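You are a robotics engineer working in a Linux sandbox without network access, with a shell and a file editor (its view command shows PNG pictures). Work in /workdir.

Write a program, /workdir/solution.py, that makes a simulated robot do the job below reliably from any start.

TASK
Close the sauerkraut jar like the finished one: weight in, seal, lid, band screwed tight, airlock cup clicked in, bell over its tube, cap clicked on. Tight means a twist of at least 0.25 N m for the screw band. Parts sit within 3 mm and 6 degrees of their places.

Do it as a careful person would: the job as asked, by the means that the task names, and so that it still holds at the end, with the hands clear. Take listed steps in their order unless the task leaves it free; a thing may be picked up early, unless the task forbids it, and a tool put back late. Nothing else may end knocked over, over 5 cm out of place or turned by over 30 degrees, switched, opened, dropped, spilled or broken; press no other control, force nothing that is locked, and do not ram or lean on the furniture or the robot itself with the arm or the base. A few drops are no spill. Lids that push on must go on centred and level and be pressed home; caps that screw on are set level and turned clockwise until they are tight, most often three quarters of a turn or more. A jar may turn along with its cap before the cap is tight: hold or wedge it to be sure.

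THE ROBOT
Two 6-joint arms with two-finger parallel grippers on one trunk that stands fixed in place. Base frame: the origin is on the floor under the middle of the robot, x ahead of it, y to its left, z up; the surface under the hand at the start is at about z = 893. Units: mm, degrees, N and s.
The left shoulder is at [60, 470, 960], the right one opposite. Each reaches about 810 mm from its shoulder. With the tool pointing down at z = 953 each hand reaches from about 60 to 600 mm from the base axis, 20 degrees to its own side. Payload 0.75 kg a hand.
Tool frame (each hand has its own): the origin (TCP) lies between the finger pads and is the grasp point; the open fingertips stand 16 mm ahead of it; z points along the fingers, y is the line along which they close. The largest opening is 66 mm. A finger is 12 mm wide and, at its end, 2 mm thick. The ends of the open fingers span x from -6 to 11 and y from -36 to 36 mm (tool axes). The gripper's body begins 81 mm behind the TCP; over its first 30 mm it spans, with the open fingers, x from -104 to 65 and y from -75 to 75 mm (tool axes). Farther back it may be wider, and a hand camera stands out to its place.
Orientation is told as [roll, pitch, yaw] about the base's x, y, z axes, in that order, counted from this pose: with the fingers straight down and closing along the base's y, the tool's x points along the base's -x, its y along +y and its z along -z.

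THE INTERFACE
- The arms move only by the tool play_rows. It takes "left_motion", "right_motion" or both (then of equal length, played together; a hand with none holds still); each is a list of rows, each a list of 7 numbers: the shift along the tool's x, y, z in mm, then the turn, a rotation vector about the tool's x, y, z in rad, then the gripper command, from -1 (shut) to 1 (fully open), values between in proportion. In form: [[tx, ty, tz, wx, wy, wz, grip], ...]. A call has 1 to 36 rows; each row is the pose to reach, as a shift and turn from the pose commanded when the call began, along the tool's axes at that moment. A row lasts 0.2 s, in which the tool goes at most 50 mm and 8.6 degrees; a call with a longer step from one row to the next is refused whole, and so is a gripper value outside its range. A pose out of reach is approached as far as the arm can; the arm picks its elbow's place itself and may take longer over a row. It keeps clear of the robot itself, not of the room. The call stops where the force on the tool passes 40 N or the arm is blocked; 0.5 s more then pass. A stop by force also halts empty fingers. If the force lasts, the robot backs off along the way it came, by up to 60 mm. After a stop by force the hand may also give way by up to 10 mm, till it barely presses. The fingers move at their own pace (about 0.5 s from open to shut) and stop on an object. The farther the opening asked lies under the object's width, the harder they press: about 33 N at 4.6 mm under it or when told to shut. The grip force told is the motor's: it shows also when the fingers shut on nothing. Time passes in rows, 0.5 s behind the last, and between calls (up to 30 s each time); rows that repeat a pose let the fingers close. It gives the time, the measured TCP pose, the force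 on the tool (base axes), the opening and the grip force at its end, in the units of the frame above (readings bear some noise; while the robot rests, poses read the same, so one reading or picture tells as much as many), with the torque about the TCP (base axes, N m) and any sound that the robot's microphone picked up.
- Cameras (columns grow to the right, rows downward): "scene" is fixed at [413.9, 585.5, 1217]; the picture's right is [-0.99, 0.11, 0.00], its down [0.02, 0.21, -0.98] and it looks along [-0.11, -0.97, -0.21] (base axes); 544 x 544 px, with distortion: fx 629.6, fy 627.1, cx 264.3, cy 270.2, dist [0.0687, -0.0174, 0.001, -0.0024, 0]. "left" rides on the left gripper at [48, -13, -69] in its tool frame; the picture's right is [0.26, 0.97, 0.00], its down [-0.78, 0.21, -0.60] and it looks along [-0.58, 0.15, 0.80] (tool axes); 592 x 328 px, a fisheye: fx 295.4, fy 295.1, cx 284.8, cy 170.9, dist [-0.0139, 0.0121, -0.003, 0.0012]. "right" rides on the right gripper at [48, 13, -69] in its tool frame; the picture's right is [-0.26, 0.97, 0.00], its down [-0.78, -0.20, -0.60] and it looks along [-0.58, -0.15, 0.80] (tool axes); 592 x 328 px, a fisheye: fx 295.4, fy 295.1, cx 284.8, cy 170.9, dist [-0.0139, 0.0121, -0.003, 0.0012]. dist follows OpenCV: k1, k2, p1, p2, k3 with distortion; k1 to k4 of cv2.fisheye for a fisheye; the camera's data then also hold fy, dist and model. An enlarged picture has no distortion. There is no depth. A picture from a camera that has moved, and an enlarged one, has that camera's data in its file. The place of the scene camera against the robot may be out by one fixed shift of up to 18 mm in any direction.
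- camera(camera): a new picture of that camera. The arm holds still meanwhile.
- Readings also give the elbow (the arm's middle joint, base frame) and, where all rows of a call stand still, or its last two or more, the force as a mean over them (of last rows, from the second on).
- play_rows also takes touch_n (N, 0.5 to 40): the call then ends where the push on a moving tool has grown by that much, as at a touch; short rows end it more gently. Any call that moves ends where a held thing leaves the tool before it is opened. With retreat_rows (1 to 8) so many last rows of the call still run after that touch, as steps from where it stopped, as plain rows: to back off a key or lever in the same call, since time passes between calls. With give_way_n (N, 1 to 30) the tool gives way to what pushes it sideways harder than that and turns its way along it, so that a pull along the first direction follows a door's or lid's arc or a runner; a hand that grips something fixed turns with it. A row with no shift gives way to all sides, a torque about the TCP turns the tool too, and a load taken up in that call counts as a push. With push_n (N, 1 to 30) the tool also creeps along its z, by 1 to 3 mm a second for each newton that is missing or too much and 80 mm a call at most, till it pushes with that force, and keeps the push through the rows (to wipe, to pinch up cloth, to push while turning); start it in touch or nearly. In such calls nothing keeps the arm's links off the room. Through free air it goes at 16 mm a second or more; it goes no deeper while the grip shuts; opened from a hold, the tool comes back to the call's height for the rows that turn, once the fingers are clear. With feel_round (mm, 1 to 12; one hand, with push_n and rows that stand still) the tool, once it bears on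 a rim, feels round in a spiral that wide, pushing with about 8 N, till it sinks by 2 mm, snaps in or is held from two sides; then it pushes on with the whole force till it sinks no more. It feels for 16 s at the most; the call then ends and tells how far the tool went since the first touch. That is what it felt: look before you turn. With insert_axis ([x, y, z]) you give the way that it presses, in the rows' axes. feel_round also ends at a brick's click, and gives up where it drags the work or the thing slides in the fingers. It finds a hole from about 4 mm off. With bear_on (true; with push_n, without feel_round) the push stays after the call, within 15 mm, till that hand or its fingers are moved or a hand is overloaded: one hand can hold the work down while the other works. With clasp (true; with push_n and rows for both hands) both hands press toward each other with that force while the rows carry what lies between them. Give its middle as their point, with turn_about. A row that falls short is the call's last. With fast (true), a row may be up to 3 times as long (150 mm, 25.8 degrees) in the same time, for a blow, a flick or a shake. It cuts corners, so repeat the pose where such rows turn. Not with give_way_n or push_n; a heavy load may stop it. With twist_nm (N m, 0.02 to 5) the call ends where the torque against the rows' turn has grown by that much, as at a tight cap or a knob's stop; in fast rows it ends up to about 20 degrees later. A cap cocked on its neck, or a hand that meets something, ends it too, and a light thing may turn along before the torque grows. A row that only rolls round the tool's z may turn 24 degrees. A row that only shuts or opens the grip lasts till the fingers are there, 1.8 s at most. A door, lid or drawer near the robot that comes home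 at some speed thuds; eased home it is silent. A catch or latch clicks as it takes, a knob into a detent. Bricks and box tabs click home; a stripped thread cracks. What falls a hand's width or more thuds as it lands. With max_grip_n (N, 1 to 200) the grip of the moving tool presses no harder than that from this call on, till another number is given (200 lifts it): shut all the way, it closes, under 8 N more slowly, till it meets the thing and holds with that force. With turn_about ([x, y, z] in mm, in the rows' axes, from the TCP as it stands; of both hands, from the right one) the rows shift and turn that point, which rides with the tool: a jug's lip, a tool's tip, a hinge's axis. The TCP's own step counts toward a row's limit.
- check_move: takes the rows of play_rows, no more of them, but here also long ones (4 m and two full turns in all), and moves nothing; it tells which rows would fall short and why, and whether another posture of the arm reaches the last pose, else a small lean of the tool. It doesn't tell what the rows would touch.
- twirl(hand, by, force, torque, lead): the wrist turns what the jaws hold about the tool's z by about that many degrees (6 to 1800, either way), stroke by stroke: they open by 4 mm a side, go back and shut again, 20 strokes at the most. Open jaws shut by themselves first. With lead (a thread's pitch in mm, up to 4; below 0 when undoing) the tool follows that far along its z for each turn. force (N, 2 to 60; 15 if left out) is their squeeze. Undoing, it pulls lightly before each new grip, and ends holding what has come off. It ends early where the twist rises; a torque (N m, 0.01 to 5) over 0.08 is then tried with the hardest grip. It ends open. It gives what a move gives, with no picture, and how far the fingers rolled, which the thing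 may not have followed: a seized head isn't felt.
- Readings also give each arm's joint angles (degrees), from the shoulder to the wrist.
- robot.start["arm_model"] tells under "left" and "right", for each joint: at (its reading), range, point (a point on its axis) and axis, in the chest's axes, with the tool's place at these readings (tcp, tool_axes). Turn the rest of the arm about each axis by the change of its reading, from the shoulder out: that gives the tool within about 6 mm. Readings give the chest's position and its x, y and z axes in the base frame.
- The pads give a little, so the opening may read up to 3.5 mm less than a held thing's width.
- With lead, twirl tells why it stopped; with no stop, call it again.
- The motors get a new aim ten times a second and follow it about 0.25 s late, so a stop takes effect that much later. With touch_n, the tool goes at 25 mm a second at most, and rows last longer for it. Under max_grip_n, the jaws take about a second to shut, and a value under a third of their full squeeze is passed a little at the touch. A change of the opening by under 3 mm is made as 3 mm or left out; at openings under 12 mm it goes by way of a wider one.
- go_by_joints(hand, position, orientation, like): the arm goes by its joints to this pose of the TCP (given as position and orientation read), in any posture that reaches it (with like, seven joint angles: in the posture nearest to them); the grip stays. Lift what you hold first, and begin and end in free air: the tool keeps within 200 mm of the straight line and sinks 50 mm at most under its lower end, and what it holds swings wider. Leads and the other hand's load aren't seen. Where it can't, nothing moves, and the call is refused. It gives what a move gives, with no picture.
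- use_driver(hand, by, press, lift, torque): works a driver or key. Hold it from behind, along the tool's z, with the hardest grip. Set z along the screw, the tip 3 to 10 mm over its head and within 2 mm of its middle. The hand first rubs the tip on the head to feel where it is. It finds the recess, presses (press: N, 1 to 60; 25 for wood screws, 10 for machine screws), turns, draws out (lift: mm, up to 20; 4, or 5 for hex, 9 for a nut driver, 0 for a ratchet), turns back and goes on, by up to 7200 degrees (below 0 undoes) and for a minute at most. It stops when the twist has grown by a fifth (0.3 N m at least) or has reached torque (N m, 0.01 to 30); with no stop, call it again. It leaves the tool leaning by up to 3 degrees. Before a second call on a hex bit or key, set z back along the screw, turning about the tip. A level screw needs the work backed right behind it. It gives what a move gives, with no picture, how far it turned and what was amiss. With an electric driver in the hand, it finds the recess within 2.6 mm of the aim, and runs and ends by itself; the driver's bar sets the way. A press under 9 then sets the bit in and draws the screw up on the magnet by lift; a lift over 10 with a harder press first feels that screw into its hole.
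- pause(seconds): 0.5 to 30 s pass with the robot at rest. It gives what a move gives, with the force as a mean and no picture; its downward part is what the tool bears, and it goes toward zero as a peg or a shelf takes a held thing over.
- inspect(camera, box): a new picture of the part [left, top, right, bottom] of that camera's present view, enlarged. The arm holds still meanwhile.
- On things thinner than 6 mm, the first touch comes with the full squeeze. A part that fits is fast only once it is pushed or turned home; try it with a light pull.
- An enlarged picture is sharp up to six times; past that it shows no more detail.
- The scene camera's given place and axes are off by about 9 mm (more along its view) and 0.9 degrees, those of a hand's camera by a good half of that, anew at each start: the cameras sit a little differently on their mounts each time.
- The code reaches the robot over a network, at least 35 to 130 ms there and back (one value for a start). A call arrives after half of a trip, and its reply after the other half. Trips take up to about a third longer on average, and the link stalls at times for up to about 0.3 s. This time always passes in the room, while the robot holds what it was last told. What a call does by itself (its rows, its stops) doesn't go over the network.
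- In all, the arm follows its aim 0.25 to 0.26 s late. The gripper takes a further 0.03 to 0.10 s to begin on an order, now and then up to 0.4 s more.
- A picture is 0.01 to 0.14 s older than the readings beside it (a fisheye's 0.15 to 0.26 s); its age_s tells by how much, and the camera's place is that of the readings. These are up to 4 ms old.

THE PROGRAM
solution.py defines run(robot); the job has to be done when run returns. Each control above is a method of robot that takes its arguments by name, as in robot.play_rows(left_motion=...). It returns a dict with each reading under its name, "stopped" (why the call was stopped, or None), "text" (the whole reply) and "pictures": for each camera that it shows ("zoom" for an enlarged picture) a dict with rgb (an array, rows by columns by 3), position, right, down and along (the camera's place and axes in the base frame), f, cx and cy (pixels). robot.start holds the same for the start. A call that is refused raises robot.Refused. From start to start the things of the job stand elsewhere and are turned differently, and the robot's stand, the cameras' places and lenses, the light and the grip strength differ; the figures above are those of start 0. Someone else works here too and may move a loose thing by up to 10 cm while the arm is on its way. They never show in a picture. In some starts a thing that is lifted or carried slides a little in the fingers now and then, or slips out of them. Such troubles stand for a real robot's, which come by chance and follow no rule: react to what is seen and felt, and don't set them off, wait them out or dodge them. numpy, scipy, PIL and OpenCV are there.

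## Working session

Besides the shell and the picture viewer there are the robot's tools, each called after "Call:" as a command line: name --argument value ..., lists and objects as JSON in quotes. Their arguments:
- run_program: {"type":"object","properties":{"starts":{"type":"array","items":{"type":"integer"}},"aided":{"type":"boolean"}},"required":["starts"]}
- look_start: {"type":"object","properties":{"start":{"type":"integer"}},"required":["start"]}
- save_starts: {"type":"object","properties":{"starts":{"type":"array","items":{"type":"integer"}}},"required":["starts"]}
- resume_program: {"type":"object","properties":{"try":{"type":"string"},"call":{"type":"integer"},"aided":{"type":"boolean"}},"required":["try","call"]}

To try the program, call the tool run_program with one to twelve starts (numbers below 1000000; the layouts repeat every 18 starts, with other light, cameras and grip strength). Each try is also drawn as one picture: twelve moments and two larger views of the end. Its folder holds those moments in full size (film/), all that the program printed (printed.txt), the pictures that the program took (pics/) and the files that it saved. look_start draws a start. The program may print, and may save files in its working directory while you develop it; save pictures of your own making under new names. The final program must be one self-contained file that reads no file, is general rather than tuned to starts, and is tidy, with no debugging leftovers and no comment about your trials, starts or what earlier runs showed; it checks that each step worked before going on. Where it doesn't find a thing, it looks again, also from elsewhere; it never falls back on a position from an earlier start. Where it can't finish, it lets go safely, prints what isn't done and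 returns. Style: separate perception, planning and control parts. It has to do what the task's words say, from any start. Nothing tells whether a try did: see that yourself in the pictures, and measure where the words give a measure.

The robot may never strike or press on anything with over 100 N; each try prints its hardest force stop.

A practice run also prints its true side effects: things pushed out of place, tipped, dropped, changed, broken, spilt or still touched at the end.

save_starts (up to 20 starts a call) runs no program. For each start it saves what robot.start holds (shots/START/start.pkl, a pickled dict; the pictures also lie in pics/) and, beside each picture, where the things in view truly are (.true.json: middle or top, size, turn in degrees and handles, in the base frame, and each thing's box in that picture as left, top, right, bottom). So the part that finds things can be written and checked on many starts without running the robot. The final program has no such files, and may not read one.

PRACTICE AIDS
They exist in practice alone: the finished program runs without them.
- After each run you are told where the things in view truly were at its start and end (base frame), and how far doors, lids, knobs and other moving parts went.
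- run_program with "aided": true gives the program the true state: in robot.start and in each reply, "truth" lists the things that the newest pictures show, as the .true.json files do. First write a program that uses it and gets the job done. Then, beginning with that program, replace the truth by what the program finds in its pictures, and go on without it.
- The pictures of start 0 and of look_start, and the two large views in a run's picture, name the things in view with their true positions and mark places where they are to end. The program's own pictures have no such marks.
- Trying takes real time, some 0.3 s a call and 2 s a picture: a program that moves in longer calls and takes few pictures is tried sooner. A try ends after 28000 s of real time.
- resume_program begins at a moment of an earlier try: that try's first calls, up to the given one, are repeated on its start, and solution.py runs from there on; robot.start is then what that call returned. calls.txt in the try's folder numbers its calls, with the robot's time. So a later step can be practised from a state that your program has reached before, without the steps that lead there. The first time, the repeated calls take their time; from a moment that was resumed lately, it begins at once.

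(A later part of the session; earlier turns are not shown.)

```bash
cd /workdir; sed -n '330,700p' src/c_perception.py
```

```text
def apart(a, b):
    """Whether two placings of a body differ by more than a picture's noise."""
    return np.linalg.norm(a.base - b.base) > 1.5 or angle_between(a.axis, b.axis) > 3


def presence(view, body, others):
    """How much of a body's silhouette has the body's colours; it tends to one where little of it is in sight."""
    pixels = np.mgrid[:view.size[0]:4, :view.size[1]:4].T.reshape(-1, 2)
    rays, eye = view.rays(pixels), view.pose.p
    colours = body.colours_seen(eye, rays)
    colours[nearest(others, eye, rays) < body.depth(eye[None], rays, clear=True)] = ""
    likeness = [view.likeness(colour)[tuple(pixels[colours == colour].T[::-1])] for colour in set(colours) - {"", "white", "glass"}]
    return float((np.concatenate([[], *likeness]).sum() + 30) / (sum(map(len, likeness)) + 30))


def plan_view(views, images, cells, height, blank):
    """The mean of these images over the views, on a level plane; it tends to blank where few views show a cell."""
    points, total, count = np.dstack([cells, np.full(cells.shape[:2], height)]), 0.5 * blank, 0.5
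    for view, image in zip(views, images):
        total, count = total + view.read(image * view.shown, points), count + view.read(view.shown, points)
    return (total / count).astype(np.float32)


def contrast(image, inner, outer):
    """For each pixel, the image's mean under one mask less its mean under another."""
    return cv2.filter2D(image, -1, (inner / inner.sum() - outer / outer.sum()).astype(np.float32))


def likely_places(views, name, cells, table):
    """Where a thing may stand on the table, going by patches of its colour; the likeliest place first."""
    colour, height, radius = PATCHES[name]
    share = plan_view(views, [view.likeness(colour) for view in views], cells, table + height, 0.0)
    bare = plan_view(views, [view.likeness("table") for view in views], cells, table + height, 0.5)
    gap = np.hypot(*np.mgrid[-16:17, -16:17]) * (cells[1, 0, 0] - cells[0, 0, 0])
    round_it = (gap > 1.2 * radius + 8) & (gap < 1.2 * radius + 22)
    score = contrast(share, gap < radius, round_it) * cv2.filter2D(bare, -1, round_it / round_it.sum())
    peaks = (score == ndimage.maximum_filter(score, 11)) & (score > 0.1)
    return [np.r_[place, table + height] for place in cells[peaks][np.argsort(-score[peaks])]]


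def find_waffle_iron(views, cells, table):
    """The waffle iron as blocks, or None. It is as pale as the table, so it is found by its dark handle."""
    cells = ndimage.zoom(cells, (2, 2, 1), order=1)
    values = [view.smooth.max(-1) for view in views]
    values = [np.minimum(value / np.percentile(value[view.shown], 80), 0.7) for view, value in zip(views, values)]
    light = plan_view(views, values, cells, table + HANDLE_HEIGHT, 0.5)
    best, grid = (0.1, None), (cells[1, 0, 0] - cells[0, 0, 0]) * np.mgrid[-28:29, -28:29].transpose(1, 2, 0)
    for heading in range(0, 360, 2):
        gap = np.linalg.norm((grid @ spin(UP, heading)[:2, :2])[:, :, None] - HANDLE_LINE, axis=-1).min(-1)
        score = contrast(light, (gap > 10) & (gap < 16), gap < 5)
        at = np.unravel_index(np.argmax(score), score.shape)
        if score[at] > best[0]:
            best = (score[at], Pose((*cells[at], table), spin(UP, heading)))
    trace("iron", best[0], best[1] and best[1].p, best[1] and heading_of(best[1].R[:, 0]))
    return best[1] and Blocks(best[1], WAFFLE_IRON)


def map_table(views, cells, heights, table, known):
    """Which cells over the table are filled by things other than the known ones.

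    A cell is free where the bare table is seen through it, and whatever fills a cell stands on the table."""
    iron = find_waffle_iron(views, cells, table)
    points = np.stack(np.broadcast_arrays(cells[..., :1], cells[..., 1:], table + heights), -1)
    bare, coloured = np.zeros((2, *points.shape[:3]), np.float32)
    for view in views:
        shown = view.shown & ~view.covered([*known, iron] if iron else known, 2)
        votes = shown * (view.likeness("table") - view.likeness("coloured"))
        votes = view.read(votes, points.reshape(len(points), -1, 3)).reshape(bare.shape)
        bare, coloured = bare + (votes > 0.5), coloured + (votes < -0.5)
    tally = np.cumsum(np.where((coloured >= 2) & (bare <= 0.2 * coloured), 1, -1), axis=2)
    tall = ndimage.grey_opening(np.where(tally.max(2) > 0, np.argmax(tally, axis=2) + 1, 0), size=5)
    filled = np.arange(len(heights)) < ndimage.grey_dilation(tall, size=3)[..., None]
    return filled | (iron.contains(points) if iron else False)


def fit_mount(shots, mount):
    """Where a hand's camera sits, from (view, opening) pairs of its fingertips; also the share of edges found."""
    counts = (14, 1, 5, 14)
    runs = np.diff(FINGER_OUTLINE, axis=0)
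    line = np.concatenate([corner + run * ((np.arange(n) + 0.5) / n)[:, None]
                           for corner, run, n in zip(FINGER_OUTLINE, runs, counts)])
    tangents = np.concatenate(both_fingers(np.repeat(runs, counts, axis=0), 0))
    sides = np.repeat([1, -1], len(line))[:, None]

    def outline(view, opening, pose):
        view.pose = pose
        points = np.concatenate(both_fingers(line, opening))
        pixels = view.project(points)
        along = unit(view.project(points + 0.01 * tangents) - pixels)
        return points, pixels, np.c_[-along[:, 1], along[:, 0]] * sides

    def darker_inside(view, pixels, normals, distance):
        inner, outer = (np.log(view.sample(view.smooth, pixels + k * normals).max(-1) + 20) for k in (-distance, distance))
        return np.clip(outer - inner, -0.6, 0.6) * view.inside(pixels, distance)

    shifts = np.mgrid[-18:18.1:1.5, -18:18.1:1.5, -15:16:3].reshape(3, -1).T
    score = 0
    for view, opening in shots:
        points, _, normals = outline(view, opening, mount)
        score = score + darker_inside(view, view.project(points - shifts[:, None]), normals, 8).mean(1)
    pose, prior = mount.shifted(shifts[np.argmax(score)]), np.diag(np.r_[6, 6, 6, np.radians([0.4, 0.4, 0.4])] ** -2)
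    for reach in (14, 10, 6, 4, 3, 3):
        rows = []
        for view, opening in shots:
            points, pixels, normals = outline(view, opening, pose)
            offsets, trust, lines = edge_peaks(view, pixels, normals, reach)
            offsets, trust = likeliest(offsets, trust * np.clip(darker_inside(view, lines, normals[:, None], 3) / 0.4, 0, 1))
            rates = offset_rates(view, points, normals)
            rows.append((-np.c_[rates, np.cross(points - pose.p, rates)], offsets, trust))
        rates, offsets, trust = (np.concatenate(part) for part in zip(*rows))
        change, _ = robust_step(rates, offsets, trust, reach, prior, np.r_[mount.p - pose.p, turn_of(mount.R @ pose.R.T)])
        pose = Pose(pose.p + change[:3], turn(change[3:]) @ pose.R)
    return pose, float(np.mean((trust > 0.4) & (np.abs(offsets) < 1.5)))


class Camera:
    """A hand's camera: its lens, its place on the tool, and the errors of the arm that carries it."""

    def __init__(self, start, hand, kinematics):
        self.lens, self.kinematics = start["pictures"][hand], kinematics
        self.size = np.array(np.shape(self.lens["rgb"])[1::-1])
        self.nominal = read_pose(start, hand).inverse() @ camera_pose(self.lens)
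        self.fitted = self.nominal
        self.errors = np.zeros(9)
        self.casts, self.mount_support = [], 0.0

    @property
    def offsets(self):
        """What each joint's reading lacks (degrees)."""
        return self.errors[:6]

    @property
    def mount(self):
        return self.fitted.turned(turn(np.radians(self.errors[6:])), FINGERTIPS)

    def white(self):
        return np.median(self.casts, axis=0) if self.casts else 1.0

    def pixels(self, tool, points):
        """Where points fall in the fisheye picture."""
        lens = self.lens
        return fisheye_pixels((tool @ self.mount).local(points), lens["f"], (lens["cx"], lens["cy"]), lens["dist"])

    def box(self, tool, points):
        """A square of the picture, clear of its far sides, that holds as much of these points as it can."""
        pixels = self.pixels(tool, points)
        low = np.array([self.size[0] / 2 - 0.72 * self.size[1], 0])
        first, last = (np.clip(p, low, self.size - low) for p in (pixels.min(0) - 4, pixels.max(0) + 4))
        side = int(np.clip(np.max(last - first), 64, self.size[1]))
        corner = np.clip((first + last - side) / 2, low, self.size - low - side).astype(int)
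        return [*corner.tolist(), *(corner + side).tolist()]

    def share_in_sight(self, tool, points, hiders):
        """The share of these points that are well inside the picture with nothing in front of them."""
        off_centre, eye = np.abs(self.pixels(tool, points) - self.size / 2), (tool @ self.mount).p
        clear = nearest(hiders, eye, unit(points - eye), clear=True) > np.linalg.norm(points - eye, axis=1)
        return float(np.mean(clear & np.all(off_centre < np.array([0.65, 0.46]) * self.size[1], axis=1)))

    def view(self, picture, opening, load, kind=View):
        view = kind(picture, None, self.white())
        view.angles = self.kinematics.solve(camera_pose(picture) @ self.nominal.inverse())[0]
        view.camera, view.opening, view.load = self, opening, load
        return self.locate(view)

    def locate(self, view):
        """Give a view the pose that follows from the present calibration."""
        view.tool = self.kinematics.pose(view.angles + self.offsets)
        view.pose, view.fingers = view.tool @ self.mount, Blocks(view.tool, both_fingers(FINGER_BLOCK, view.opening))
        return view


class Calibration:
    """Estimates the arms' errors, the table's height and the places of upright things from all sightings of them."""
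    ERROR_SD = np.array([1.0, 0.8, 0.8, 2.0, 2.0, 2.0, 0.3, 0.3, 0.3])

    def __init__(self, cameras, table):
        self.cameras, self.first_table, self.table = cameras, table, table
        self.marks, self.heights, self.sightings = [], [], []

    def new_mark(self, point, height, height_sd):
        """A fixed point of a thing, at about this height over the table."""
        self.marks.append(np.array(point, float))
        self.heights.append((height, height_sd))
        return len(self.marks) - 1

    def add(self, mark, view, fit, upright=True):
        R, distance = view.pose.R, np.linalg.norm(fit.pivot() - view.pose.p)
        cov = R.T @ (2 * fit.cov[:3, :3]) @ R + (0.5 ** 2 + (0.003 * distance) ** 2) * np.eye(3)
        point = view.pose.local(fit.pivot())
        cov += 0.008 ** 2 * np.outer(point, point)
        tilt = 2 * np.trace(fit.cov[3:, 3:]) + np.radians(0.4) ** 2 if upright else 1e6
        self.sightings.append((view.camera, view.angles, mark, point, R.T @ fit.axis, cov, tilt))

    def solve(self, rounds=1):
        first = 9 * len(self.cameras) + 1
        for _ in range(rounds):
            size = first + 3 * len(self.marks)
            prior = np.r_[np.tile(self.ERROR_SD, len(self.cameras)), 4.0, np.full(size - first, 100.0)] ** -2.0
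            matrix, pull = np.diag(prior), np.zeros(size)
            pull[:first] = prior[:first] * np.r_[-np.ravel([c.errors for c in self.cameras]), self.first_table - self.table]
            for k, (mark, (height, sd)) in enumerate(zip(self.marks, self.heights)):
                at, rate = [first - 1, first + 3 * k + 2], np.array([-1.0, 1.0])
                matrix[np.ix_(at, at)] += np.outer(rate, rate) / sd ** 2
                pull[at] -= rate * (mark[2] - self.table - height) / sd ** 2
            for camera, angles, mark, point, axis, cov, tilt in self.sightings:
                points, axes, tool = camera.kinematics.chain(angles + camera.offsets)
                pose = tool @ camera.mount
                point, axis = pose.apply(point), pose.R @ axis
                spins, pivots = np.radians(np.r_[axes, tool.R.T]), np.r_[points, [tool.apply(FINGERTIPS)] * 3]
                rates = np.c_[np.r_[np.cross(spins, point - pivots).T, np.cross(spins, axis).T[:2]], -np.eye(5, 3)]
                miss, weight = np.r_[point - self.marks[mark], axis[:2]], np.eye(5) / tilt
                weight[:3, :3] = np.linalg.inv(pose.R @ cov @ pose.R.T)
                weight /= 1 + miss @ weight @ miss / 12
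                at = np.r_[9 * self.cameras.index(camera) + np.arange(9), first + 3 * mark + np.arange(3)]
                matrix[np.ix_(at, at)] += rates.T @ weight @ rates
                pull[at] -= rates.T @ weight @ miss
            change = np.linalg.solve(matrix, pull)
            for k, camera in enumerate(self.cameras):
                camera.errors += change[9 * k:9 * k + 9]
            self.table += change[first - 1]
            for mark, shift in zip(self.marks, change[first:].reshape(-1, 3)):
                mark += shift


class Scene:
    """Where the things are, kept up to date from the hands' pictures."""

    def __init__(self, cameras, table):
        self.calibration = Calibration(cameras, table)
        self.shapes, self.bodies, self.marks, self.fitted = dict(SHAPES), {}, {}, {}

    @property
    def table(self):
        return self.calibration.table

    def forget(self, name):
        self.marks.pop(name, None)
        return self.bodies.pop(name, None)

    def jar_shapes(self, without=None):
        """The jar with the parts that are on it. Those that lie loose inside are no guide to its place."""
        return SHAPES["jar"] + [SHAPES[part][0].raised(foot) for part, foot in self.fitted.items()
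                                if part not in ("weight", "bell", without)]

    def add_to_jar(self, name, height):
        """From now on a part counts as a piece of the jar, with its foot at this height."""
        self.forget(name)
        self.fitted[name] = height
        self.reshape_jar()

    def take_from_jar(self, name):
        if self.fitted.pop(name, None):
            self.reshape_jar()

    def reshape_jar(self):
        self.shapes["jar"] = self.jar_shapes()
        self.bodies["jar"] = Body(self.shapes["jar"], self.forget("jar").base)

    def perched(self, body):
        """Whether a loose part lies high over the table, that is, on the jar."""
        return body.base[2] > self.table + 60

    def leeway(self, camera):
        """How far (mm) off a thing may appear to a camera, going by how well its arm is known so far."""
        return max(10.0, 40.0 - 4 * sum(sighting[0] is camera for sighting in self.calibration.sightings))

    def hiders(self, view, name, near):
        """What may hide a thing at a place from a view."""
        eye, things = view.pose.p, [view.fingers] + ([view.load.carried(view.tool).opaque()] if view.load else [])
        for other, body in self.bodies.items():
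            aside = np.linalg.norm(np.cross(body.middle() - eye, unit(near.middle() - eye)))
            if other != name and aside < body.radius + near.radius + (body.height + near.height) / 2 + 10:
                things.append(Body(self.jar_shapes(name), body.base) if other == "jar" else body)
        return things

    def in_sight(self, view, name, body):
        """Whether a wide view shows a body near its middle, with nothing known in front of it."""
        pixel, ray = view.project(body.pivot()), body.pivot() - view.pose.p
        return bool(view.inside(pixel, 18) and abs(pixel[0] - view.size[0] / 2) < 0.62 * view.size[1]
                    and nearest(self.hiders(view, name, body), view.pose.p, unit(ray)[None])[0] > np.linalg.norm(ray) < 520)

    def candidates(self, views, name, cells):
        """The likely places of a thing that are not taken by another."""
        return [place for place in likely_places(views, name, cells, self.table)
                if all(np.linalg.norm((place - body.middle())[:2]) > body.radius + 8 for body in self.bodies.values())]

    def measure(self, view, name, guess, spread):
        """Fit a thing that is within spread (mm) of a guess."""
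        others, scales = self.hiders(view, name, guess), (1,) if name == "cup" else (0.88, 0.94, 1, 1.06, 1.13)
        starts = [guess] + ([acquire(view, guess, others, spread, scales)[1]] if spread > 3 else [])
        doubt = Doubt((spread, spread, 1.5), (1, 1, 8)) if guess.lies() else Doubt(spread, 1.5 if name == "jar" else 4)
        fit = max((best_fit(view, guess, doubt, others, start, thorough=name == "cup") for start in starts),
                  key=lambda entry: entry.score)
        show(view, fit, others, name)
        return fit

    def find_on_jar(self, view, name, jar):
        """Fit a part that should lie in its place on the jar, but may have come to rest higher or askew."""
        seat = jar.point(self.fitted.get(name, RESTS[name]))
        fit = self.measure(view, name, Body(SUNK_BELL if name == "bell" else SHAPES[name], seat), 3)
        if not fit.good(0.6):
            raised = Body(SHAPES[name], seat + 5 * UP)
            guesses = [raised] + [raised.turned(spin(level(heading), tilt)) for tilt in (14, 28) for heading in range(0, 360, 45)]
            others = self.hiders(view, name, raised)
            fit = max(fit, find_among(view, guesses, Doubt(12, 12), others, 25), key=lambda entry: entry.score)
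            show(view, fit, others, "askew " + name)
        sight = unit(fit.base - view.pose.p)
        fit.base += sight * np.clip((seat - fit.base)[:2] @ sight[:2] / (sight[:2] @ sight[:2] + 0.1), -3, 3)
        return fit

    def identify(self, view, name, place):
        """Fit a thing that may rest on the table near a place, standing or, if it is the cup, lying."""
        shapes, leeway = self.shapes[name], self.leeway(view.camera)
        guesses = [Body(shapes, (*place[:2], self.table)).upper_part()]
        if name == "cup":
            lying = [Body(shapes, place - 38 * level(heading), level(heading)) for heading in range(0, 360, 10)]
            found = [acquire(view, guess, self.hiders(view, name, guess), 25, (1,)) for guess in lying]
            best = int(np.argmax([match for match, _ in found]))
            guesses = [found[k % 36][1] for k in (best, best + 18)]
            guesses = [Body(shapes, guess.base + (place[2] - guess.base[2]) * UP, guess.axis) for guess in guesses]
        return max((self.measure(view, name, guess, leeway + 8) for guess in guesses), key=lambda fit: fit.score)

    def on_table(self, view, fit):
        """Whether a fit is good and has its thing resting on the table."""
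        lowest = fit.middle()[2] - fit.radius if fit.lies() else fit.base[2]
        return fit.good(0.5 if fit.lies() else 0.6) and abs(lowest - self.table) < self.leeway(view.camera)

    def record(self, name, view, fit):
        """Take in a sighting. A thing on the table serves as a landmark; once it has been moved, as a new one."""
        if self.perched(fit):
            self.bodies[name] = Body(self.shapes[name], fit.base, fit.axis)
            return
        body = Body(self.shapes[name], fit.base, fit.axis).placed(fit.pivot(), fit.axis * (1, 1, 0) if fit.lies() else UP)
        if name not in self.marks or np.linalg.norm(self.bodies[name].pivot() - fit.pivot()) > 1.2 * self.leeway(view.camera) - 6:
            height = body.radius if body.lies() else (body.pivot() - body.base)[2]
            self.marks[name] = self.calibration.new_mark(fit.pivot(), height, 1.0 if name == "jar" else 0.3)
        self.bodies[name] = body
        self.calibration.add(self.marks[name], view, fit, not body.lies())
        self.calibration.solve(2)
        for other, mark in self.marks.items():
            self.bodies[other] = self.bodies[other].placed(self.calibration.marks[mark], self.bodies[other].axis)

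    def local(self, body, view, fit):
        """A body as it lies for the arm in the posture of this view, which counts most nearby."""
        before = view.pose
        pivot = (view.camera.locate(view).pose @ before.inverse()).apply(fit.pivot())
        gain = np.linalg.inv(1.05 * np.eye(3) + 2 * fit.cov[:3, :3])
        return body.placed(body.pivot() + gain @ (pivot - body.pivot()), body.axis)
```

```bash
cd /workdir; cat src/d_planning.py
```

```text
# ================================================================ planning

class Space:
    """What an arm must keep clear of: the table, the scene's bodies, and a map of whatever else stands about."""
    CELL = 5.0
    CELLS = np.mgrid[152.5:850:CELL, -597.5:550:CELL].transpose(1, 2, 0)
    HEIGHTS = np.arange(2.5, 215, CELL)

    def __init__(self, scene):
        self.scene, self.bodies = scene, scene.bodies
        self.set_map(np.ones((*self.CELLS.shape[:2], len(self.HEIGHTS)), bool))

    def set_map(self, filled):
        """Take a map of the filled cells over the table. The table is sure to be there between the things on it."""
        free = np.pad(~filled, ((0, 0), (0, 0), (0, 16)), constant_values=True)
        free[0, 0, 0] = False
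        self.field = (self.CELL * (ndimage.distance_transform_edt(free) - 0.5)).astype(np.float32)
        if self.bodies:
            sides = ConvexHull(np.concatenate([body.hull()[:, :2] for body in self.bodies.values()])).equations
            self.bare = np.minimum(self.CELL * ndimage.distance_transform_edt(~filled.any(2)),
                                   25 - (self.CELLS @ sides[:, :2].T + sides[:, 2]).max(-1))

    @contextlib.contextmanager
    def supposing(self, **bodies):
        """For a while, have these bodies in the space."""
        actual, self.bodies = self.bodies, {**self.bodies, **bodies}
        try:
            yield
        finally:
            self.bodies = actual

    def distance(self, points, skip=()):
        """How near these points come to anything but the table and the skipped bodies."""
        cells = (points - np.r_[self.CELLS[0, 0], self.scene.table + self.HEIGHTS[0]]) / self.CELL
        least = min(60.0, ndimage.map_coordinates(self.field, cells.T, order=1, mode="nearest").min())
        for name, body in self.bodies.items():
            if name not in skip:
                offset = points - body.middle()
                along = offset @ body.axis
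                out = np.sqrt(np.maximum(np.sum(offset ** 2, 1) - along ** 2, 0)) - body.radius
                along = np.abs(along) - (body.height - body.low) / 2
                least = min(least, (np.hypot(np.maximum(out, 0), np.maximum(along, 0))
                                    + np.minimum(np.maximum(out, along), 0)).min())
        return float(least)

    def spots(self, radius, skip=()):
        """Places on the table with this much bare table all round, and how much each has."""
        cells, room = self.CELLS[::2, ::2].reshape(-1, 2), self.bare[::2, ::2].ravel()
        for name, body in self.bodies.items():
            if name not in skip:
                room = np.minimum(room, np.linalg.norm(cells - body.middle()[:2], axis=1) - footprint(body))
        return np.c_[cells, np.full(len(cells), self.scene.table)][room >= radius], room[room >= radius]

    def clearance(self, kinematics, angles, opening, target=(), load=None):
        """Room (mm) round an arm and its load. The fingers may touch the target bodies."""
        joints, _, tool = kinematics.chain(angles)
        hand, table = tool.apply(HAND_POINTS), self.scene.table
        forearm = joints[2] + np.linspace(0, 1, 10)[:, None] * (joints[4] - joints[2])
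        front = tool.apply(np.concatenate(both_fingers(FINGER_POINTS, opening) + ([load.hull()] if load else [])))
        room = min(self.distance(hand), self.distance(front, target), self.distance(forearm) - 32,
                   hand[:, 2].min() - table + 3)
        if target:
            return min(room, 8 * (front[:2 * len(FINGER_POINTS), 2].min() - table))
        return min(room, front[:, 2].min() - table)


def footprint(body):
    """The radius of the table that a body takes up."""
    return np.hypot(body.radius, body.lies() * body.height / 2)


# ---------------------------------------------------------------- routes

def within_reach(kinematics, pose):
    """Joint angles for a pose, drawn in toward the shoulder as far as that takes."""
    wrist = pose.apply(kinematics.wrist) - kinematics.shoulder
    reach, limit = np.hypot(*wrist[:2]), np.sqrt(max((kinematics.span - 12) ** 2 - wrist[2] ** 2, 150 ** 2))
    if reach > limit:
        pose = pose.shifted((limit / reach - 1) * wrist * (1, 1, 0))
    low, high = kinematics.range.T
    return np.clip(kinematics.solve(pose)[0], np.maximum(low + 4, (-180, -180, -180, -180, 14, -180)), high - 4)


def joint_line(kinematics, start, goal, shift=30.0):
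    """Evenly spaced joint angles from start to goal, the first left out."""
    coarse = [kinematics.pose(start + share * (goal - start)) for share in np.linspace(0, 1, 5)]
    gaps = np.array([a.gap(b) for a, b in zip(coarse, coarse[1:])]).max(0) * 4
    count = int(max(1, np.ceil(gaps[0] / shift), np.ceil(gaps[1] / 7), np.ceil(np.abs(goal - start).max() / 9)))
    return [start + k / count * (goal - start) for k in range(1, count + 1)]


def plan_route(space, kinematics, start, goal, opening, load=None):
    """Joint angles that lead from start to goal over the things in between; None if no way is found."""
    def room(angles):
        return space.clearance(kinematics, angles, opening, load=load)

    def raised(angles, height):
        pose = kinematics.pose(angles)
        return within_reach(kinematics, pose.shifted(max(height - pose.p[2], 30) * UP))

    ends = [(kinematics.pose(angles), room(angles) - 2.5) for angles in (start, goal)]

    def clear(corners, margin):
        """Whether a way has the margin; near its ends it may have as little room as they have."""
        for a, b in zip(corners, corners[1:]):
            for angles in joint_line(kinematics, a, b, 14.0):
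                pose = kinematics.pose(angles)
                if room(angles) < min([margin] + [there + 0.005 * margin * np.dot(end.gap(pose), (1, 2)) for end, there in ends]):
                    return False
        return True

    def way_up(angles, margin):
        """From an end to where the tool can rise: the end alone, or with a step back from under something."""
        pose = kinematics.pose(angles)
        if clear([angles, raised(angles, pose.p[2] + 90)], margin):
            return [angles]
        return [angles, within_reach(kinematics, pose @ Pose((0, 0, -75)))]

    lower = min(end.p[2] for end, _ in ends)
    for margin in (22, 12, 5) if room(goal) > 0 else ():
        out, home = way_up(start, margin), way_up(goal, margin)[::-1]
        ways = [[start, goal]] + [out + [raised(out[-1], lower + lift), raised(home[0], lower + lift)] + home
                                  for lift in (40, 80, 120, 160, 200, 250)]
        for corners in ways:
            if clear(corners, margin):
                return [angles for a, b in zip(corners, corners[1:]) for angles in joint_line(kinematics, a, b)]
    return None


def posture_cost(space, kinematics, poses, openings, target, load=None):
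    """Low where the poses are well within reach and have room; infinite where they don't."""
    ease = min(kinematics.ease(pose) for pose in poses)
    if ease < 0:
        return np.inf
    room = np.inf
    for pose, opening in zip(poses, np.broadcast_to(openings, len(poses))):
        room = min(room, space.clearance(kinematics, kinematics.solve(pose)[0], opening, target, load))
        if room < 2.5:
            return np.inf
    return 0.4 * max(25 - ease, 0) + 0.12 * max(20 - room, 0) ** 2


def cheapest(entries):
    """Those of these (cost, ...) entries that can be done, the cheapest first."""
    return sorted((entry for entry in entries if np.isfinite(entry[0])), key=lambda entry: entry[0])


# ---------------------------------------------------------------- places to look from

OVERHEAD = 1155.0


def survey_poses(arm):
    """Poses high over the table from which a hand's camera sees it from several sides."""
    for x, y, lean, roll in ((450, 110, 32, 150), (590, 90, 50, 160), (560, 260, 40, 160), (540, 400, 36, 160),
                             (330, 340, 4, 0), (260, 200, 0, 0), (330, 60, 20, 0)):
        place = np.array([x, y * arm.side, OVERHEAD])
        yield Pose(place, tool_axes(heading_of(place - arm.kinematics.shoulder), lean, roll * arm.side))


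def plan_overlooks(space, arms, place):
    """(arm, pose) for a few clear views of a place from high above, each from another side."""
    found, chosen = [], []
    for arm, swing, lean, roll in itertools.product(arms, (-35, 0, 35), range(0, 61, 12), (-150, -90, 0, 90, 150)):
        axes = tool_axes(heading_of(place - arm.kinematics.shoulder) + swing, lean, roll)
        along, eye = axes @ arm.camera.mount.R[:, 2], axes @ arm.camera.mount.p
        if angle_between(along, -UP) < 55:
            pose = Pose(place - eye - along * (place[2] - eye[2] - OVERHEAD) / along[2], axes)
            sight_line = place + np.linspace(0.2, 1, 16)[:, None] * (pose.p + eye - place)
            cost = posture_cost(space, arm.kinematics, [pose], FULL_OPENING, ()) + 0.3 * angle_between(along, -UP)
            found.append((cost + max(25 - space.distance(sight_line), 0) + 0.01 * arm.pose.gap(pose)[0], arm, pose))
    for _, arm, pose in cheapest(found):
        if all(np.linalg.norm(pose.p - other.p) > 110 for _, other in chosen):
            chosen.append((arm, pose))
    return chosen


# ---------------------------------------------------------------- grasps

class Hold:
    """How a part is taken: its width there, the squeeze (N), the places along its axis and the tool's leans.

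    A hold aside from the axis takes a ring by its wall."""

    def __init__(self, width, squeeze, places, leans, aside=0.0, play=14.0):
        self.width, self.squeeze, self.places, self.leans, self.aside = width, squeeze, places, leans, aside
        self.opening = min(FULL_OPENING, width + play)


# For standing parts the place is the height of the fingertips; for lying ones the lean is toward the foot.
STANDING_HOLDS = {
    "weight": Hold(14.5, 25, [14], range(0, 37, 6)),
    "seal": Hold(8.6, 12, [3], range(0, 43, 6), aside=22.7),
    "lid": Hold(21.8, 20, [11], range(0, 49, 6)),
    "band": Hold(62.2, 25, [5], range(0, 49, 6)),
    "cup": Hold(34.0, 20, [48], range(0, 49, 6)),
    "bell": Hold(20.9, 12, [21], range(0, 49, 6)),
    "cap": Hold(39.8, 14, [3], range(0, 49, 6)),
}
LYING_HOLDS = {"cup": Hold(34.0, 20, [45, 35, 55], range(0, 49, 12))}
# Holds that serve only to shift a part on the table.
SHIFTING_HOLDS = {
    "weight": [Hold(14.5, 25, [14], range(42, 61, 6))],
    "lid": [Hold(21.8, 20, [11], range(54, 61, 6))],
    "band": [Hold(62.2, 25, [9], range(48, 61, 3))],
    "cup": [Hold(34.0, 20, [40, 28, 55], range(-48, 0, 12)), Hold(10.0, 20, [7.5], range(-48, 0, 12), play=9)],
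    "bell": [Hold(20.9, 12, [16], range(54, 67, 6))],
}
TIP_CORNERS = np.array([(8.2, 0, 16), (-1.8, 0, 16)])
STAND_OFF = np.array([8.0, 0.0, -46.0])
CLOSE_OFF, CLOSE_OPENING = 0.45, 44.0


def resting_frame(body):
    """A frame at the foot of a thing on the table; it turns with a thing that lies."""
    return Pose(body.base, spin(UP, heading_of(body.axis) if body.lies() else 0))


def lowest_tip(axes):
    """The corner of the shut fingertips that is lowest with these tool axes."""
    return TIP_CORNERS[np.argmin(TIP_CORNERS @ axes[2])]


def upright_grasp(body, height, axes, aside=0.0):
    """The tool's pose for taking a standing part with these axes and the fingertips at this height."""
    pose = Pose(body.base - axes @ (PAD + (0, aside, 0)), axes)
    return pose.shifted((body.base[2] + height - pose.apply(lowest_tip(axes))[2]) * UP)


def grasp_groups(body, hold, outward):
    """Lists of (cost, pose) for taking a part; within a list it sits alike in the fingers."""
    for (rank, place), lean, side in itertools.product(enumerate(hold.places), hold.leans, (0, 180)):
        if body.lies():
            axes = tool_axes(heading_of(-body.axis), lean, side)
            pose = Pose(body.point(place) - axes @ (PAD - (0, 0, 1)), axes)
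            if body.distance(pose.apply(FINGER_POINTS + (0, hold.width / 2 + 1, 0))).min() > 0.8:
                yield [(2 * rank + 0.1 * abs(abs(lean) - 24) + 0.2 * abs(roll),
                        pose.turned(spin(body.axis, roll), body.base)) for roll in range(-40, 41, 8)]
        else:
            for aside in {hold.aside, -hold.aside}:
                yield [(0.25 * lean + 0.04 * abs(swing) + side / 18,
                        upright_grasp(body, place, tool_axes(outward + swing, lean, side), aside))
                       for swing in range(-120, 121, 15)]


def stand_off(pose, share=1.0):
    """The pose from which the tool comes to a grasp, with the part in view."""
    return pose @ Pose(share * STAND_OFF)


def load_pose(load, axes, foot):
    """The tool's pose, with axes near these, that has a load upright with its foot at a point."""
    axes = shortest_turn(axes @ load.axis, UP) @ axes
    return Pose(foot - axes @ load.base, axes)


def plan_settings(space, kinematics, load, axes, opening):
    """(cost, axes) for the headings in which a load, held with these tool axes, can be set on the jar."""
    jar, found = space.bodies["jar"], []
    axes = load_pose(load, axes, jar.base).R
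    outward = heading_of(jar.base - kinematics.shoulder) - heading_of(axes[:, 2] - 0.01 * axes[:, 0])
    for swing in range(-75, 76, 15):
        pose = load_pose(load, spin(UP, outward + swing) @ axes, jar.point(jar.height - 12))
        cost = posture_cost(space, kinematics, [pose, pose.shifted(40 * UP)], opening, ("jar",), load)
        found.append((cost + 0.05 * abs(swing), pose.R))
    return cheapest(found)


def plan_lookout(space, arm, axes):
    """A pose near the one for setting the load on, from which the camera has a good view of the jar's top."""
    jar, found = space.bodies["jar"], []
    points = jar.upper_part().hull()
    points = points[points[:, 2] > jar.base[2] + jar.height - 30]
    above, sideways = load_pose(arm.load, axes, jar.point(jar.height + 24)), unit(axes[:, 1] * (1, 1, 0))
    for pitch, back, aside in itertools.product((0, 15, 30), (0, 30, 60), (0, -36, 36)):
        pose = above.turned(spin(sideways, pitch), above.apply(arm.load.base))
        pose = pose.shifted(back * np.cross(UP, sideways) + aside * sideways)
        hiders = [Blocks(pose, both_fingers(FINGER_BLOCK, arm.width)), arm.load.carried(pose)]
        cost = 40 * max(0.8 - arm.camera.share_in_sight(pose, points, hiders), 0) + 0.12 * pitch + 0.05 * (back + abs(aside))
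        found.append((cost + posture_cost(space, arm.kinematics, [pose], arm.width, (), arm.load), pose))
    return next((pose for _, pose in cheapest(found)), above)


def release_height(jar, load, axes, opening, rest):
    """The lowest height of a load's foot at which the opened fingers are still clear of the jar."""
    fingers, height = np.concatenate(both_fingers(FINGER_POINTS, opening)), jar.height + 2
    while height > rest + 1 and jar.distance(load_pose(load, axes, jar.point(height - 0.5)).apply(fingers)).min() > 1.5:
        height -= 0.5
    return height


class Grasp:
    """A way to take a part, kept in the part's resting frame."""

    def __init__(self, arm, hold, body, pose):
        self.arm, self.hold, self.relative = arm, hold, resting_frame(body).inverse() @ pose

    def pose(self, body):
        return resting_frame(body) @ self.relative


def grasp_cost(space, kinematics, pose, hold, name):
    poses = [pose, stand_off(pose), stand_off(pose, CLOSE_OFF), pose.shifted(20 * UP)]
    openings = [hold.opening, FULL_OPENING, max(hold.opening, CLOSE_OPENING), hold.width]
    return posture_cost(space, kinematics, poses, openings, (name,))


def plan_grasps(space, arms, name, for_jar):
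    """(cost, grasp) for the ways to take a part, either to set it on the jar or just to shift it."""
    body, found = space.bodies[name], []
    holds = [(LYING_HOLDS if body.lies() else STANDING_HOLDS)[name]] + ([] if for_jar else SHIFTING_HOLDS.get(name, []))
    for arm, hold in itertools.product(arms, holds):
        kinematics = arm.kinematics
        for group in grasp_groups(body, hold, heading_of(body.base - kinematics.shoulder)):
            for cost, pose in cheapest((cost + grasp_cost(space, kinematics, pose, hold, name), pose) for cost, pose in group)[:1]:
                onward = plan_settings(space, kinematics, body.carried(pose.inverse()), pose.R, hold.opening) if for_jar else [(0,)]
                if onward:
                    found.append((cost + onward[0][0], Grasp(arm, hold, body, pose)))
    return cheapest(found)


def spread_out(spots, costs, count, apart):
    """The indices of the cheapest spots that lie some way apart."""
    taken = []
    for k in np.argsort(costs):
        if len(taken) < count and all(np.linalg.norm(spots[k] - spots[other]) > apart for other in taken):
            taken.append(k)
    return taken


def plan_landings(space, name, grasp):
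    """(cost, body, pose) for handy places on the table where a part taken with this grasp can be put down."""
    body, kinematics, found = space.bodies[name], grasp.arm.kinematics, []
    spots, room = space.spots(footprint(body) + 16, (name,))
    costs = (0.3 * np.maximum(75 - room, 0) + 0.01 * np.linalg.norm(spots - body.base, axis=1)
             + 0.08 * np.abs(np.linalg.norm((spots - kinematics.shoulder)[:, :2], axis=1) - 450))
    for k in spread_out(spots, costs, 10, 35):
        outward = heading_of(spots[k] - kinematics.shoulder) - heading_of(body.base - kinematics.shoulder)
        options = []
        for swing in range(-180, 180, 30):
            move = Pose().turned(spin(UP, outward + swing), body.middle()).shifted((spots[k] - body.middle()) * (1, 1, 0))
            there, pose = body.carried(move), move @ grasp.pose(body)
            cost = costs[k] + grasp_cost(space, kinematics, pose, grasp.hold, name) + 0.01 * abs(swing)
            if body.lies():
                cost += 0.08 * angle_between(there.axis, (kinematics.shoulder - spots[k]) * (1, 1, 0))
            options.append((cost, there, pose))
        found += cheapest(options)[:1 + body.lies()]
    return cheapest(found)


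def plan_stagings(space, arms, name):
    """(cost, grasp, pose) for shifting a part to a place from which it can be taken to the jar."""
    found = []
    for taking, grasp in plan_grasps(space, arms, name, False)[:4]:
        for landing, there, pose in plan_landings(space, name, grasp)[:4]:
            with space.supposing(**{name: there}):
                onward = plan_grasps(space, arms, name, True)
            if onward:
                found.append((taking + 0.3 * landing + onward[0][0], grasp, pose))
                if onward[0][0] < 14:
                    return cheapest(found)
    return cheapest(found)


# ---------------------------------------------------------------- screwing and pressing

NECK_HEIGHT = 98.0
NECK_HOLD = Hold(54.0, 200, [NECK_HEIGHT], ())
TURNING_HEIGHT = 20.0
ROLL_LIMIT = 160.0
CARRY_HEIGHTS = (14.0, 55.0)
# The space that the turning hand sweeps over the jar: radius, from height, to height.
SWEEP = ((46, 150, 199), (82, 199, 228), (121, 228, 400))


def turning_pose(kinematics, jar, foot):
    """The tool upright over the jar, rolled back for a stroke, to hold the band with its foot at this height."""
    return Pose(jar.point(foot + TURNING_HEIGHT), tool_axes(heading_of(jar.base - kinematics.shoulder), 0, -ROLL_LIMIT))


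def holding_pose(jar, axes):
    return Pose(jar.point(NECK_HEIGHT) - axes @ PAD, axes)


def cylinder(base, radius, low, high, axis=UP):
    return Body([Shape([(0, low), (radius, low), (radius, high), (0, high)], "glass")], base, axis)


def carry_poses(start, goal, height):
    return [start.shifted(height * UP), goal.shifted(height * UP)]


def plan_holding(space, holder, jar, there):
    """(cost, axes, axes there, carrying height) for taking the jar by its neck and holding it at a place."""
    kinematics, found = holder.kinematics, []
    sweep = {"sweep %d" % k: cylinder(there.base, *size) for k, size in enumerate(SWEEP)}
    for (lean, roll), swing in itertools.product(((90, 0), (84, 0), (72, 180)), range(-45, 46, 15)):
        start, goal = (holding_pose(body, tool_axes(heading_of(body.base - kinematics.shoulder) + swing, lean, roll))
                       for body in (jar, there))
        cost = 0.05 * abs(swing) + roll / 18 + posture_cost(space, kinematics, [start, stand_off(start)], FULL_OPENING, ("jar",))
        with space.supposing(jar=there, **sweep):
            cost += posture_cost(space, kinematics, [goal, stand_off(goal)], FULL_OPENING, ("jar",))
        if np.isfinite(cost) and there is jar:
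            found.append((cost, start.R, goal.R, 0.0))
        elif np.isfinite(cost):
            for height in CARRY_HEIGHTS:
                first, last = carry_poses(start, goal, height)
                way = [first.toward(last, share) for share in np.linspace(0, 1, 9)]
                with space.supposing(jar=cylinder(-UP, 1, 0, 1)):
                    carrying = posture_cost(space, kinematics, way, NECK_HOLD.width, ("jar",), jar.carried(start.inverse()))
                found.append((cost + carrying + 0.2 * height, start.R, goal.R, height))
    return cheapest(found)


def plan_screwing(space, arms):
    """(cost, turner, holder, place, plan of the hold) for screwing the band on, with the jar where it is or near by.

    The turning hand has to stand upright over the jar, which it can do only near its own shoulder."""
    jar, found = space.bodies["jar"], []
    spots, room = space.spots(jar.radius + 10, ("jar",))
    spots, room = np.r_[[jar.base], spots], np.r_[100, room]
    for turner, holder in (arms, arms[::-1]):
        hovers = (turning_pose(turner.kinematics, Body(jar.shapes, spot), RESTS["band"] + 35) for spot in spots)
        ease, moved = np.array([turner.kinematics.ease(pose) for pose in hovers]), np.linalg.norm(spots - jar.base, axis=1)
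        costs = 8 * (moved > 0) + 0.08 * moved + 0.3 * np.maximum(65 - room, 0) + np.where(ease < 2, np.inf, np.maximum(9 - ease, 0))
        for k in spread_out(spots, costs, 6, 22):
            if np.isfinite(costs[k]):
                there = Body(jar.shapes, spots[k]) if k else jar
                found += [(costs[k] + cost, turner, holder, there, hold) for cost, *hold in plan_holding(space, holder, jar, there)[:1]]
    return cheapest(found)


# Where the fingertips press on a part: the height over its foot, and how far apart they are.
PRESSES = {"seal": (9.5, 44.0), "lid": (8.0, 40.0), "cup": (52.5, 0.0), "cap": (12.0, 0.0)}


def pressing_pose(axes, point):
    return Pose(point - axes @ lowest_tip(axes), axes)


def plan_pressing(space, arms):
    """(cost, arm, axes) for pressing down on the middle of the jar's top with the shut fingertips."""
    jar, found = space.bodies["jar"], []
    for arm, lean in itertools.product(arms, range(12, 37, 3)):
        axes = tool_axes(heading_of(jar.base - arm.kinematics.shoulder), lean)
        poses = [pressing_pose(axes, jar.point(jar.height + gap)) for gap in (-15, 22)]
        found.append((lean + posture_cost(space, arm.kinematics, poses, FULL_OPENING, ("jar",)), arm, axes))
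    return cheapest(found)
```

```bash
cd /workdir; cat src/e_control.py
```

```text
# ================================================================ control

class Slack:
    """How far each joint stays behind its command: a sag, plus friction against its last motion."""
    FRICTION = np.array([0.2, 0.65, 0.5, 0.25, 0.33, 0.25])

    def __init__(self):
        self.state = np.c_[np.zeros(6), self.FRICTION]
        self.cov = np.array([np.diag([0.4, 0.3 * f]) ** 2 for f in self.FRICTION])

    def doubt(self, degrees):
        self.cov[:, 0, 0] += degrees ** 2

    def learn(self, lag, ways, moved):
        """Take in the lag after a move; only joints that slid tell anything."""
        for i in np.flatnonzero(ways * moved > 0.12):
            rate = np.array([1.0, ways[i]])
            gain = self.cov[i] @ rate / (rate @ self.cov[i] @ rate + 0.11 ** 2)
            self.state[i] += gain * (lag[i] - rate @ self.state[i])
            self.cov[i] -= np.outer(gain, rate @ self.cov[i])
        self.state[:, 1] = np.clip(self.state[:, 1], 0.3 * self.FRICTION, 2 * self.FRICTION)

    def lead(self, ways):
        return self.state[:, 0] + ways * self.state[:, 1]


class Link:
    """The robot's controls, with a count of the snaps that its microphone has heard."""

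    def __init__(self, robot):
        self.robot, self.start, self.snaps = robot, robot.start, 0

    def call(self, control, **arguments):
        reply = getattr(self.robot, control)(**arguments)
        self.snaps += any(line.startswith("heard") and ("snap" in line or "click" in line) for line in reply["text"].splitlines())
        return reply


class Arm:
    """Moves one arm in true (calibrated) coordinates."""
    ROWS = 36
    STIFFNESS = np.array([43.0, 255.0, 230.0, 40.0, 55.0, 10.0])  # N m per radian

    def __init__(self, link, hand):
        self.link, self.hand, self.reply = link, hand, link.start
        self.kinematics = Kinematics(link.start, hand)
        self.camera = Camera(link.start, hand, self.kinematics)
        self.command, self.slack, self.adrift = read_pose(link.start, hand), Slack(), False
        self.opening, self.load, self.held, self.grasp, self.origin = FULL_OPENING, None, None, None, None
        self.side = 1 if hand == "left" else -1

    def reading(self, name):
        return self.reply[f"{self.hand}_{name}"]

    @property
    def angles(self):
        return self.kinematics.solve(read_pose(self.reply, self.hand))[0] + self.camera.offsets

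    @property
    def pose(self):
        return self.kinematics.pose(self.angles)

    @property
    def width(self):
        return self.reading("grip_width")

    def send(self, poses, **options):
        """Play poses of the robot's own reckoning as rows. Returns why it stopped, or None."""
        grip = float(np.clip(2 * self.opening / FULL_OPENING - 1, -1, 1))
        for first in range(0, len(poses), self.ROWS):
            part, back = poses[first:first + self.ROWS], self.command.inverse()
            rows = [[*step.p.tolist(), *turn_of(step.R).tolist(), grip] for step in (back @ pose for pose in part)]
            self.reply = self.link.call("play_rows", **{self.hand + "_motion": rows}, **options)
            self.command = part[-1]
            if self.reply["stopped"]:
                # The robot's aim is now somewhere near the place it has got to; the next free move tells where.
                self.command, self.adrift = read_pose(self.reply, self.hand), True
                return self.reply["stopped"]
        return None

    def follow(self, path, rest=True, **options):
        """Go through a list of joint angles, leading each joint by its slack. Returns why it stopped, or None."""
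        start = last = self.angles
        ways, turned_at, aims = np.zeros(6), start.copy(), []
        for angles in path:
            new = np.where(np.abs(angles - last) > 0.03, np.sign(angles - last), ways)
            turned_at = np.where(new != ways, last, turned_at)
            last = np.where(np.abs(angles - last) > 0.03, angles, last)
            ways = new
            aims.append(angles - self.camera.offsets + self.slack.lead(ways))
        lead = self.slack.lead(ways)
        if rest:
            aims += [aims[-1], aims[-1], path[-1] - self.camera.offsets + self.slack.lead(0.3 * ways)]
        poses = [self.command]
        for aim in aims:
            poses += steps(poses[-1], self.kinematics.pose(aim), 45, 8)
        stopped = self.send(poses[1:], **options)
        self.slack.doubt(min(0.3, 0.02 + 0.01 * np.abs(self.angles - start).max()))
        distance, angle = self.pose.gap(self.kinematics.pose(path[-1]))
        if not stopped and (distance > 25 or angle > 10):
            self.command, self.adrift = read_pose(self.reply, self.hand), True
            return "off its course"
        if self.adrift and not stopped and not self.load and self.opening > self.width - 1:
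            self.command = self.kinematics.pose(self.angles - self.camera.offsets + self.slack.lead(0.3 * ways))
            self.adrift = False
        elif not stopped and not self.adrift:
            self.slack.learn(path[-1] + lead - self.angles, ways, self.angles - turned_at)
        return stopped

    def slide(self, *goals, speed=20, **options):
        """Go straight to each of these poses, by at most speed mm a row."""
        poses = [self.pose]
        for goal in goals:
            poses += steps(poses[-1], goal, speed, min(6, 0.6 * speed))
        return self.follow([self.kinematics.solve(pose)[0] for pose in poses[1:]], **options)

    def settle(self, goal, point=FINGERTIPS, tolerance=0.7, tries=5):
        """Nudge the joints till a point of the tool is where the goal has it. Returns the miss (mm)."""
        for attempt in range(tries + 1):
            pose = self.pose
            miss = np.r_[goal.apply(point) - pose.apply(point), np.degrees(turn_of(goal.R @ pose.R.T))]
            if attempt == tries or np.linalg.norm(miss[:3]) < tolerance and np.linalg.norm(miss[3:]) < 1.5:
                return float(np.linalg.norm(miss[:3]))
            change = joint_nudge(self.kinematics.rates(self.angles, point), miss)
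            before = self.angles
            self.follow([before + change])
            stuck = (change != 0) & ((self.angles - before) * np.sign(change) < 0.06)
            self.slack.state[stuck, 0] += 0.1 * np.sign(change[stuck])

    def bear(self, rest, force, point, rows=4):
        """From a command at rest, wind up the joints' springs so that a point of the tool bears with a force."""
        torques = np.degrees(self.kinematics.rates(self.angles, point)[:3].T @ force) / 1000
        start, goal = self.kinematics.solve(self.command)[0], self.kinematics.solve(rest)[0] + np.degrees(torques / self.STIFFNESS)
        rows = max(rows, int(np.abs(goal - start).max() / 3))
        return self.send([self.kinematics.pose(start + (goal - start) * k / rows) for k in range(1, rows + 1)])

    def roll(self, degrees, step, lead=0.0, **options):
        """Turn the tool about itself, clockwise as seen from behind, and follow a thread with this lead (mm)."""
        turns = np.linspace(0, degrees, int(np.ceil(abs(degrees) / step)) + 1)[1:]
        return self.send([self.command @ Pose((0, 0, lead * by / 360), spin(UP, by)) for by in turns], **options)

    def grip(self, opening, **options):
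        self.opening = opening
        self.send([self.command] * 2, **options)

    def look(self, points):
        """An enlarged picture of the space round these points."""
        picture = self.link.call("inspect", camera=self.hand, box=self.camera.box(self.pose, points))["pictures"]["zoom"]
        return self.camera.view(picture, self.width, self.load)

    def look_at(self, body, margin):
        return self.look(body.middle() + (body.hull() - body.middle()) * (1.1 + margin / body.radius))

    def look_round(self):
        """The camera's whole picture."""
        picture = self.link.call("camera", camera=self.hand)["pictures"][self.hand]
        view = self.camera.view(picture, self.width, self.load, WideView)
        cast = view.cast()
        if cast is not None:
            self.camera.casts.append(cast)
            view.white = self.camera.white()
        return view


def steps(start, goal, shift, angle):
    """Evenly spaced poses from one pose to another, the first left out."""
    distance, turned = start.gap(goal)
    count = int(max(1, np.ceil(distance / shift), np.ceil(turned / angle)))
    return [start.toward(goal, k / count) for k in range(1, count + 1)]


def joint_nudge(rates, miss):
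    """Small joint changes that take out a miss, by as few joints as will do: each one that moves adds its own error."""
    weights = np.array([1, 1, 1, 0.5, 0.5, 0.5])
    rates, miss = rates * weights[:, None], miss * weights
    best = (miss @ miss, np.zeros(6))
    for code in range(1, 64):
        used = [i for i in range(6) if code >> i & 1]
        change = np.zeros(6)
        change[used] = np.linalg.solve(rates[:, used].T @ rates[:, used] + 0.05 * np.eye(len(used)), rates[:, used].T @ miss)
        cost = np.sum((rates @ change - miss) ** 2) + 0.08 ** 2 * np.sum(rates[:, used] ** 2)
        if cost < best[0]:
            best = (cost, change)
    return best[1]
```

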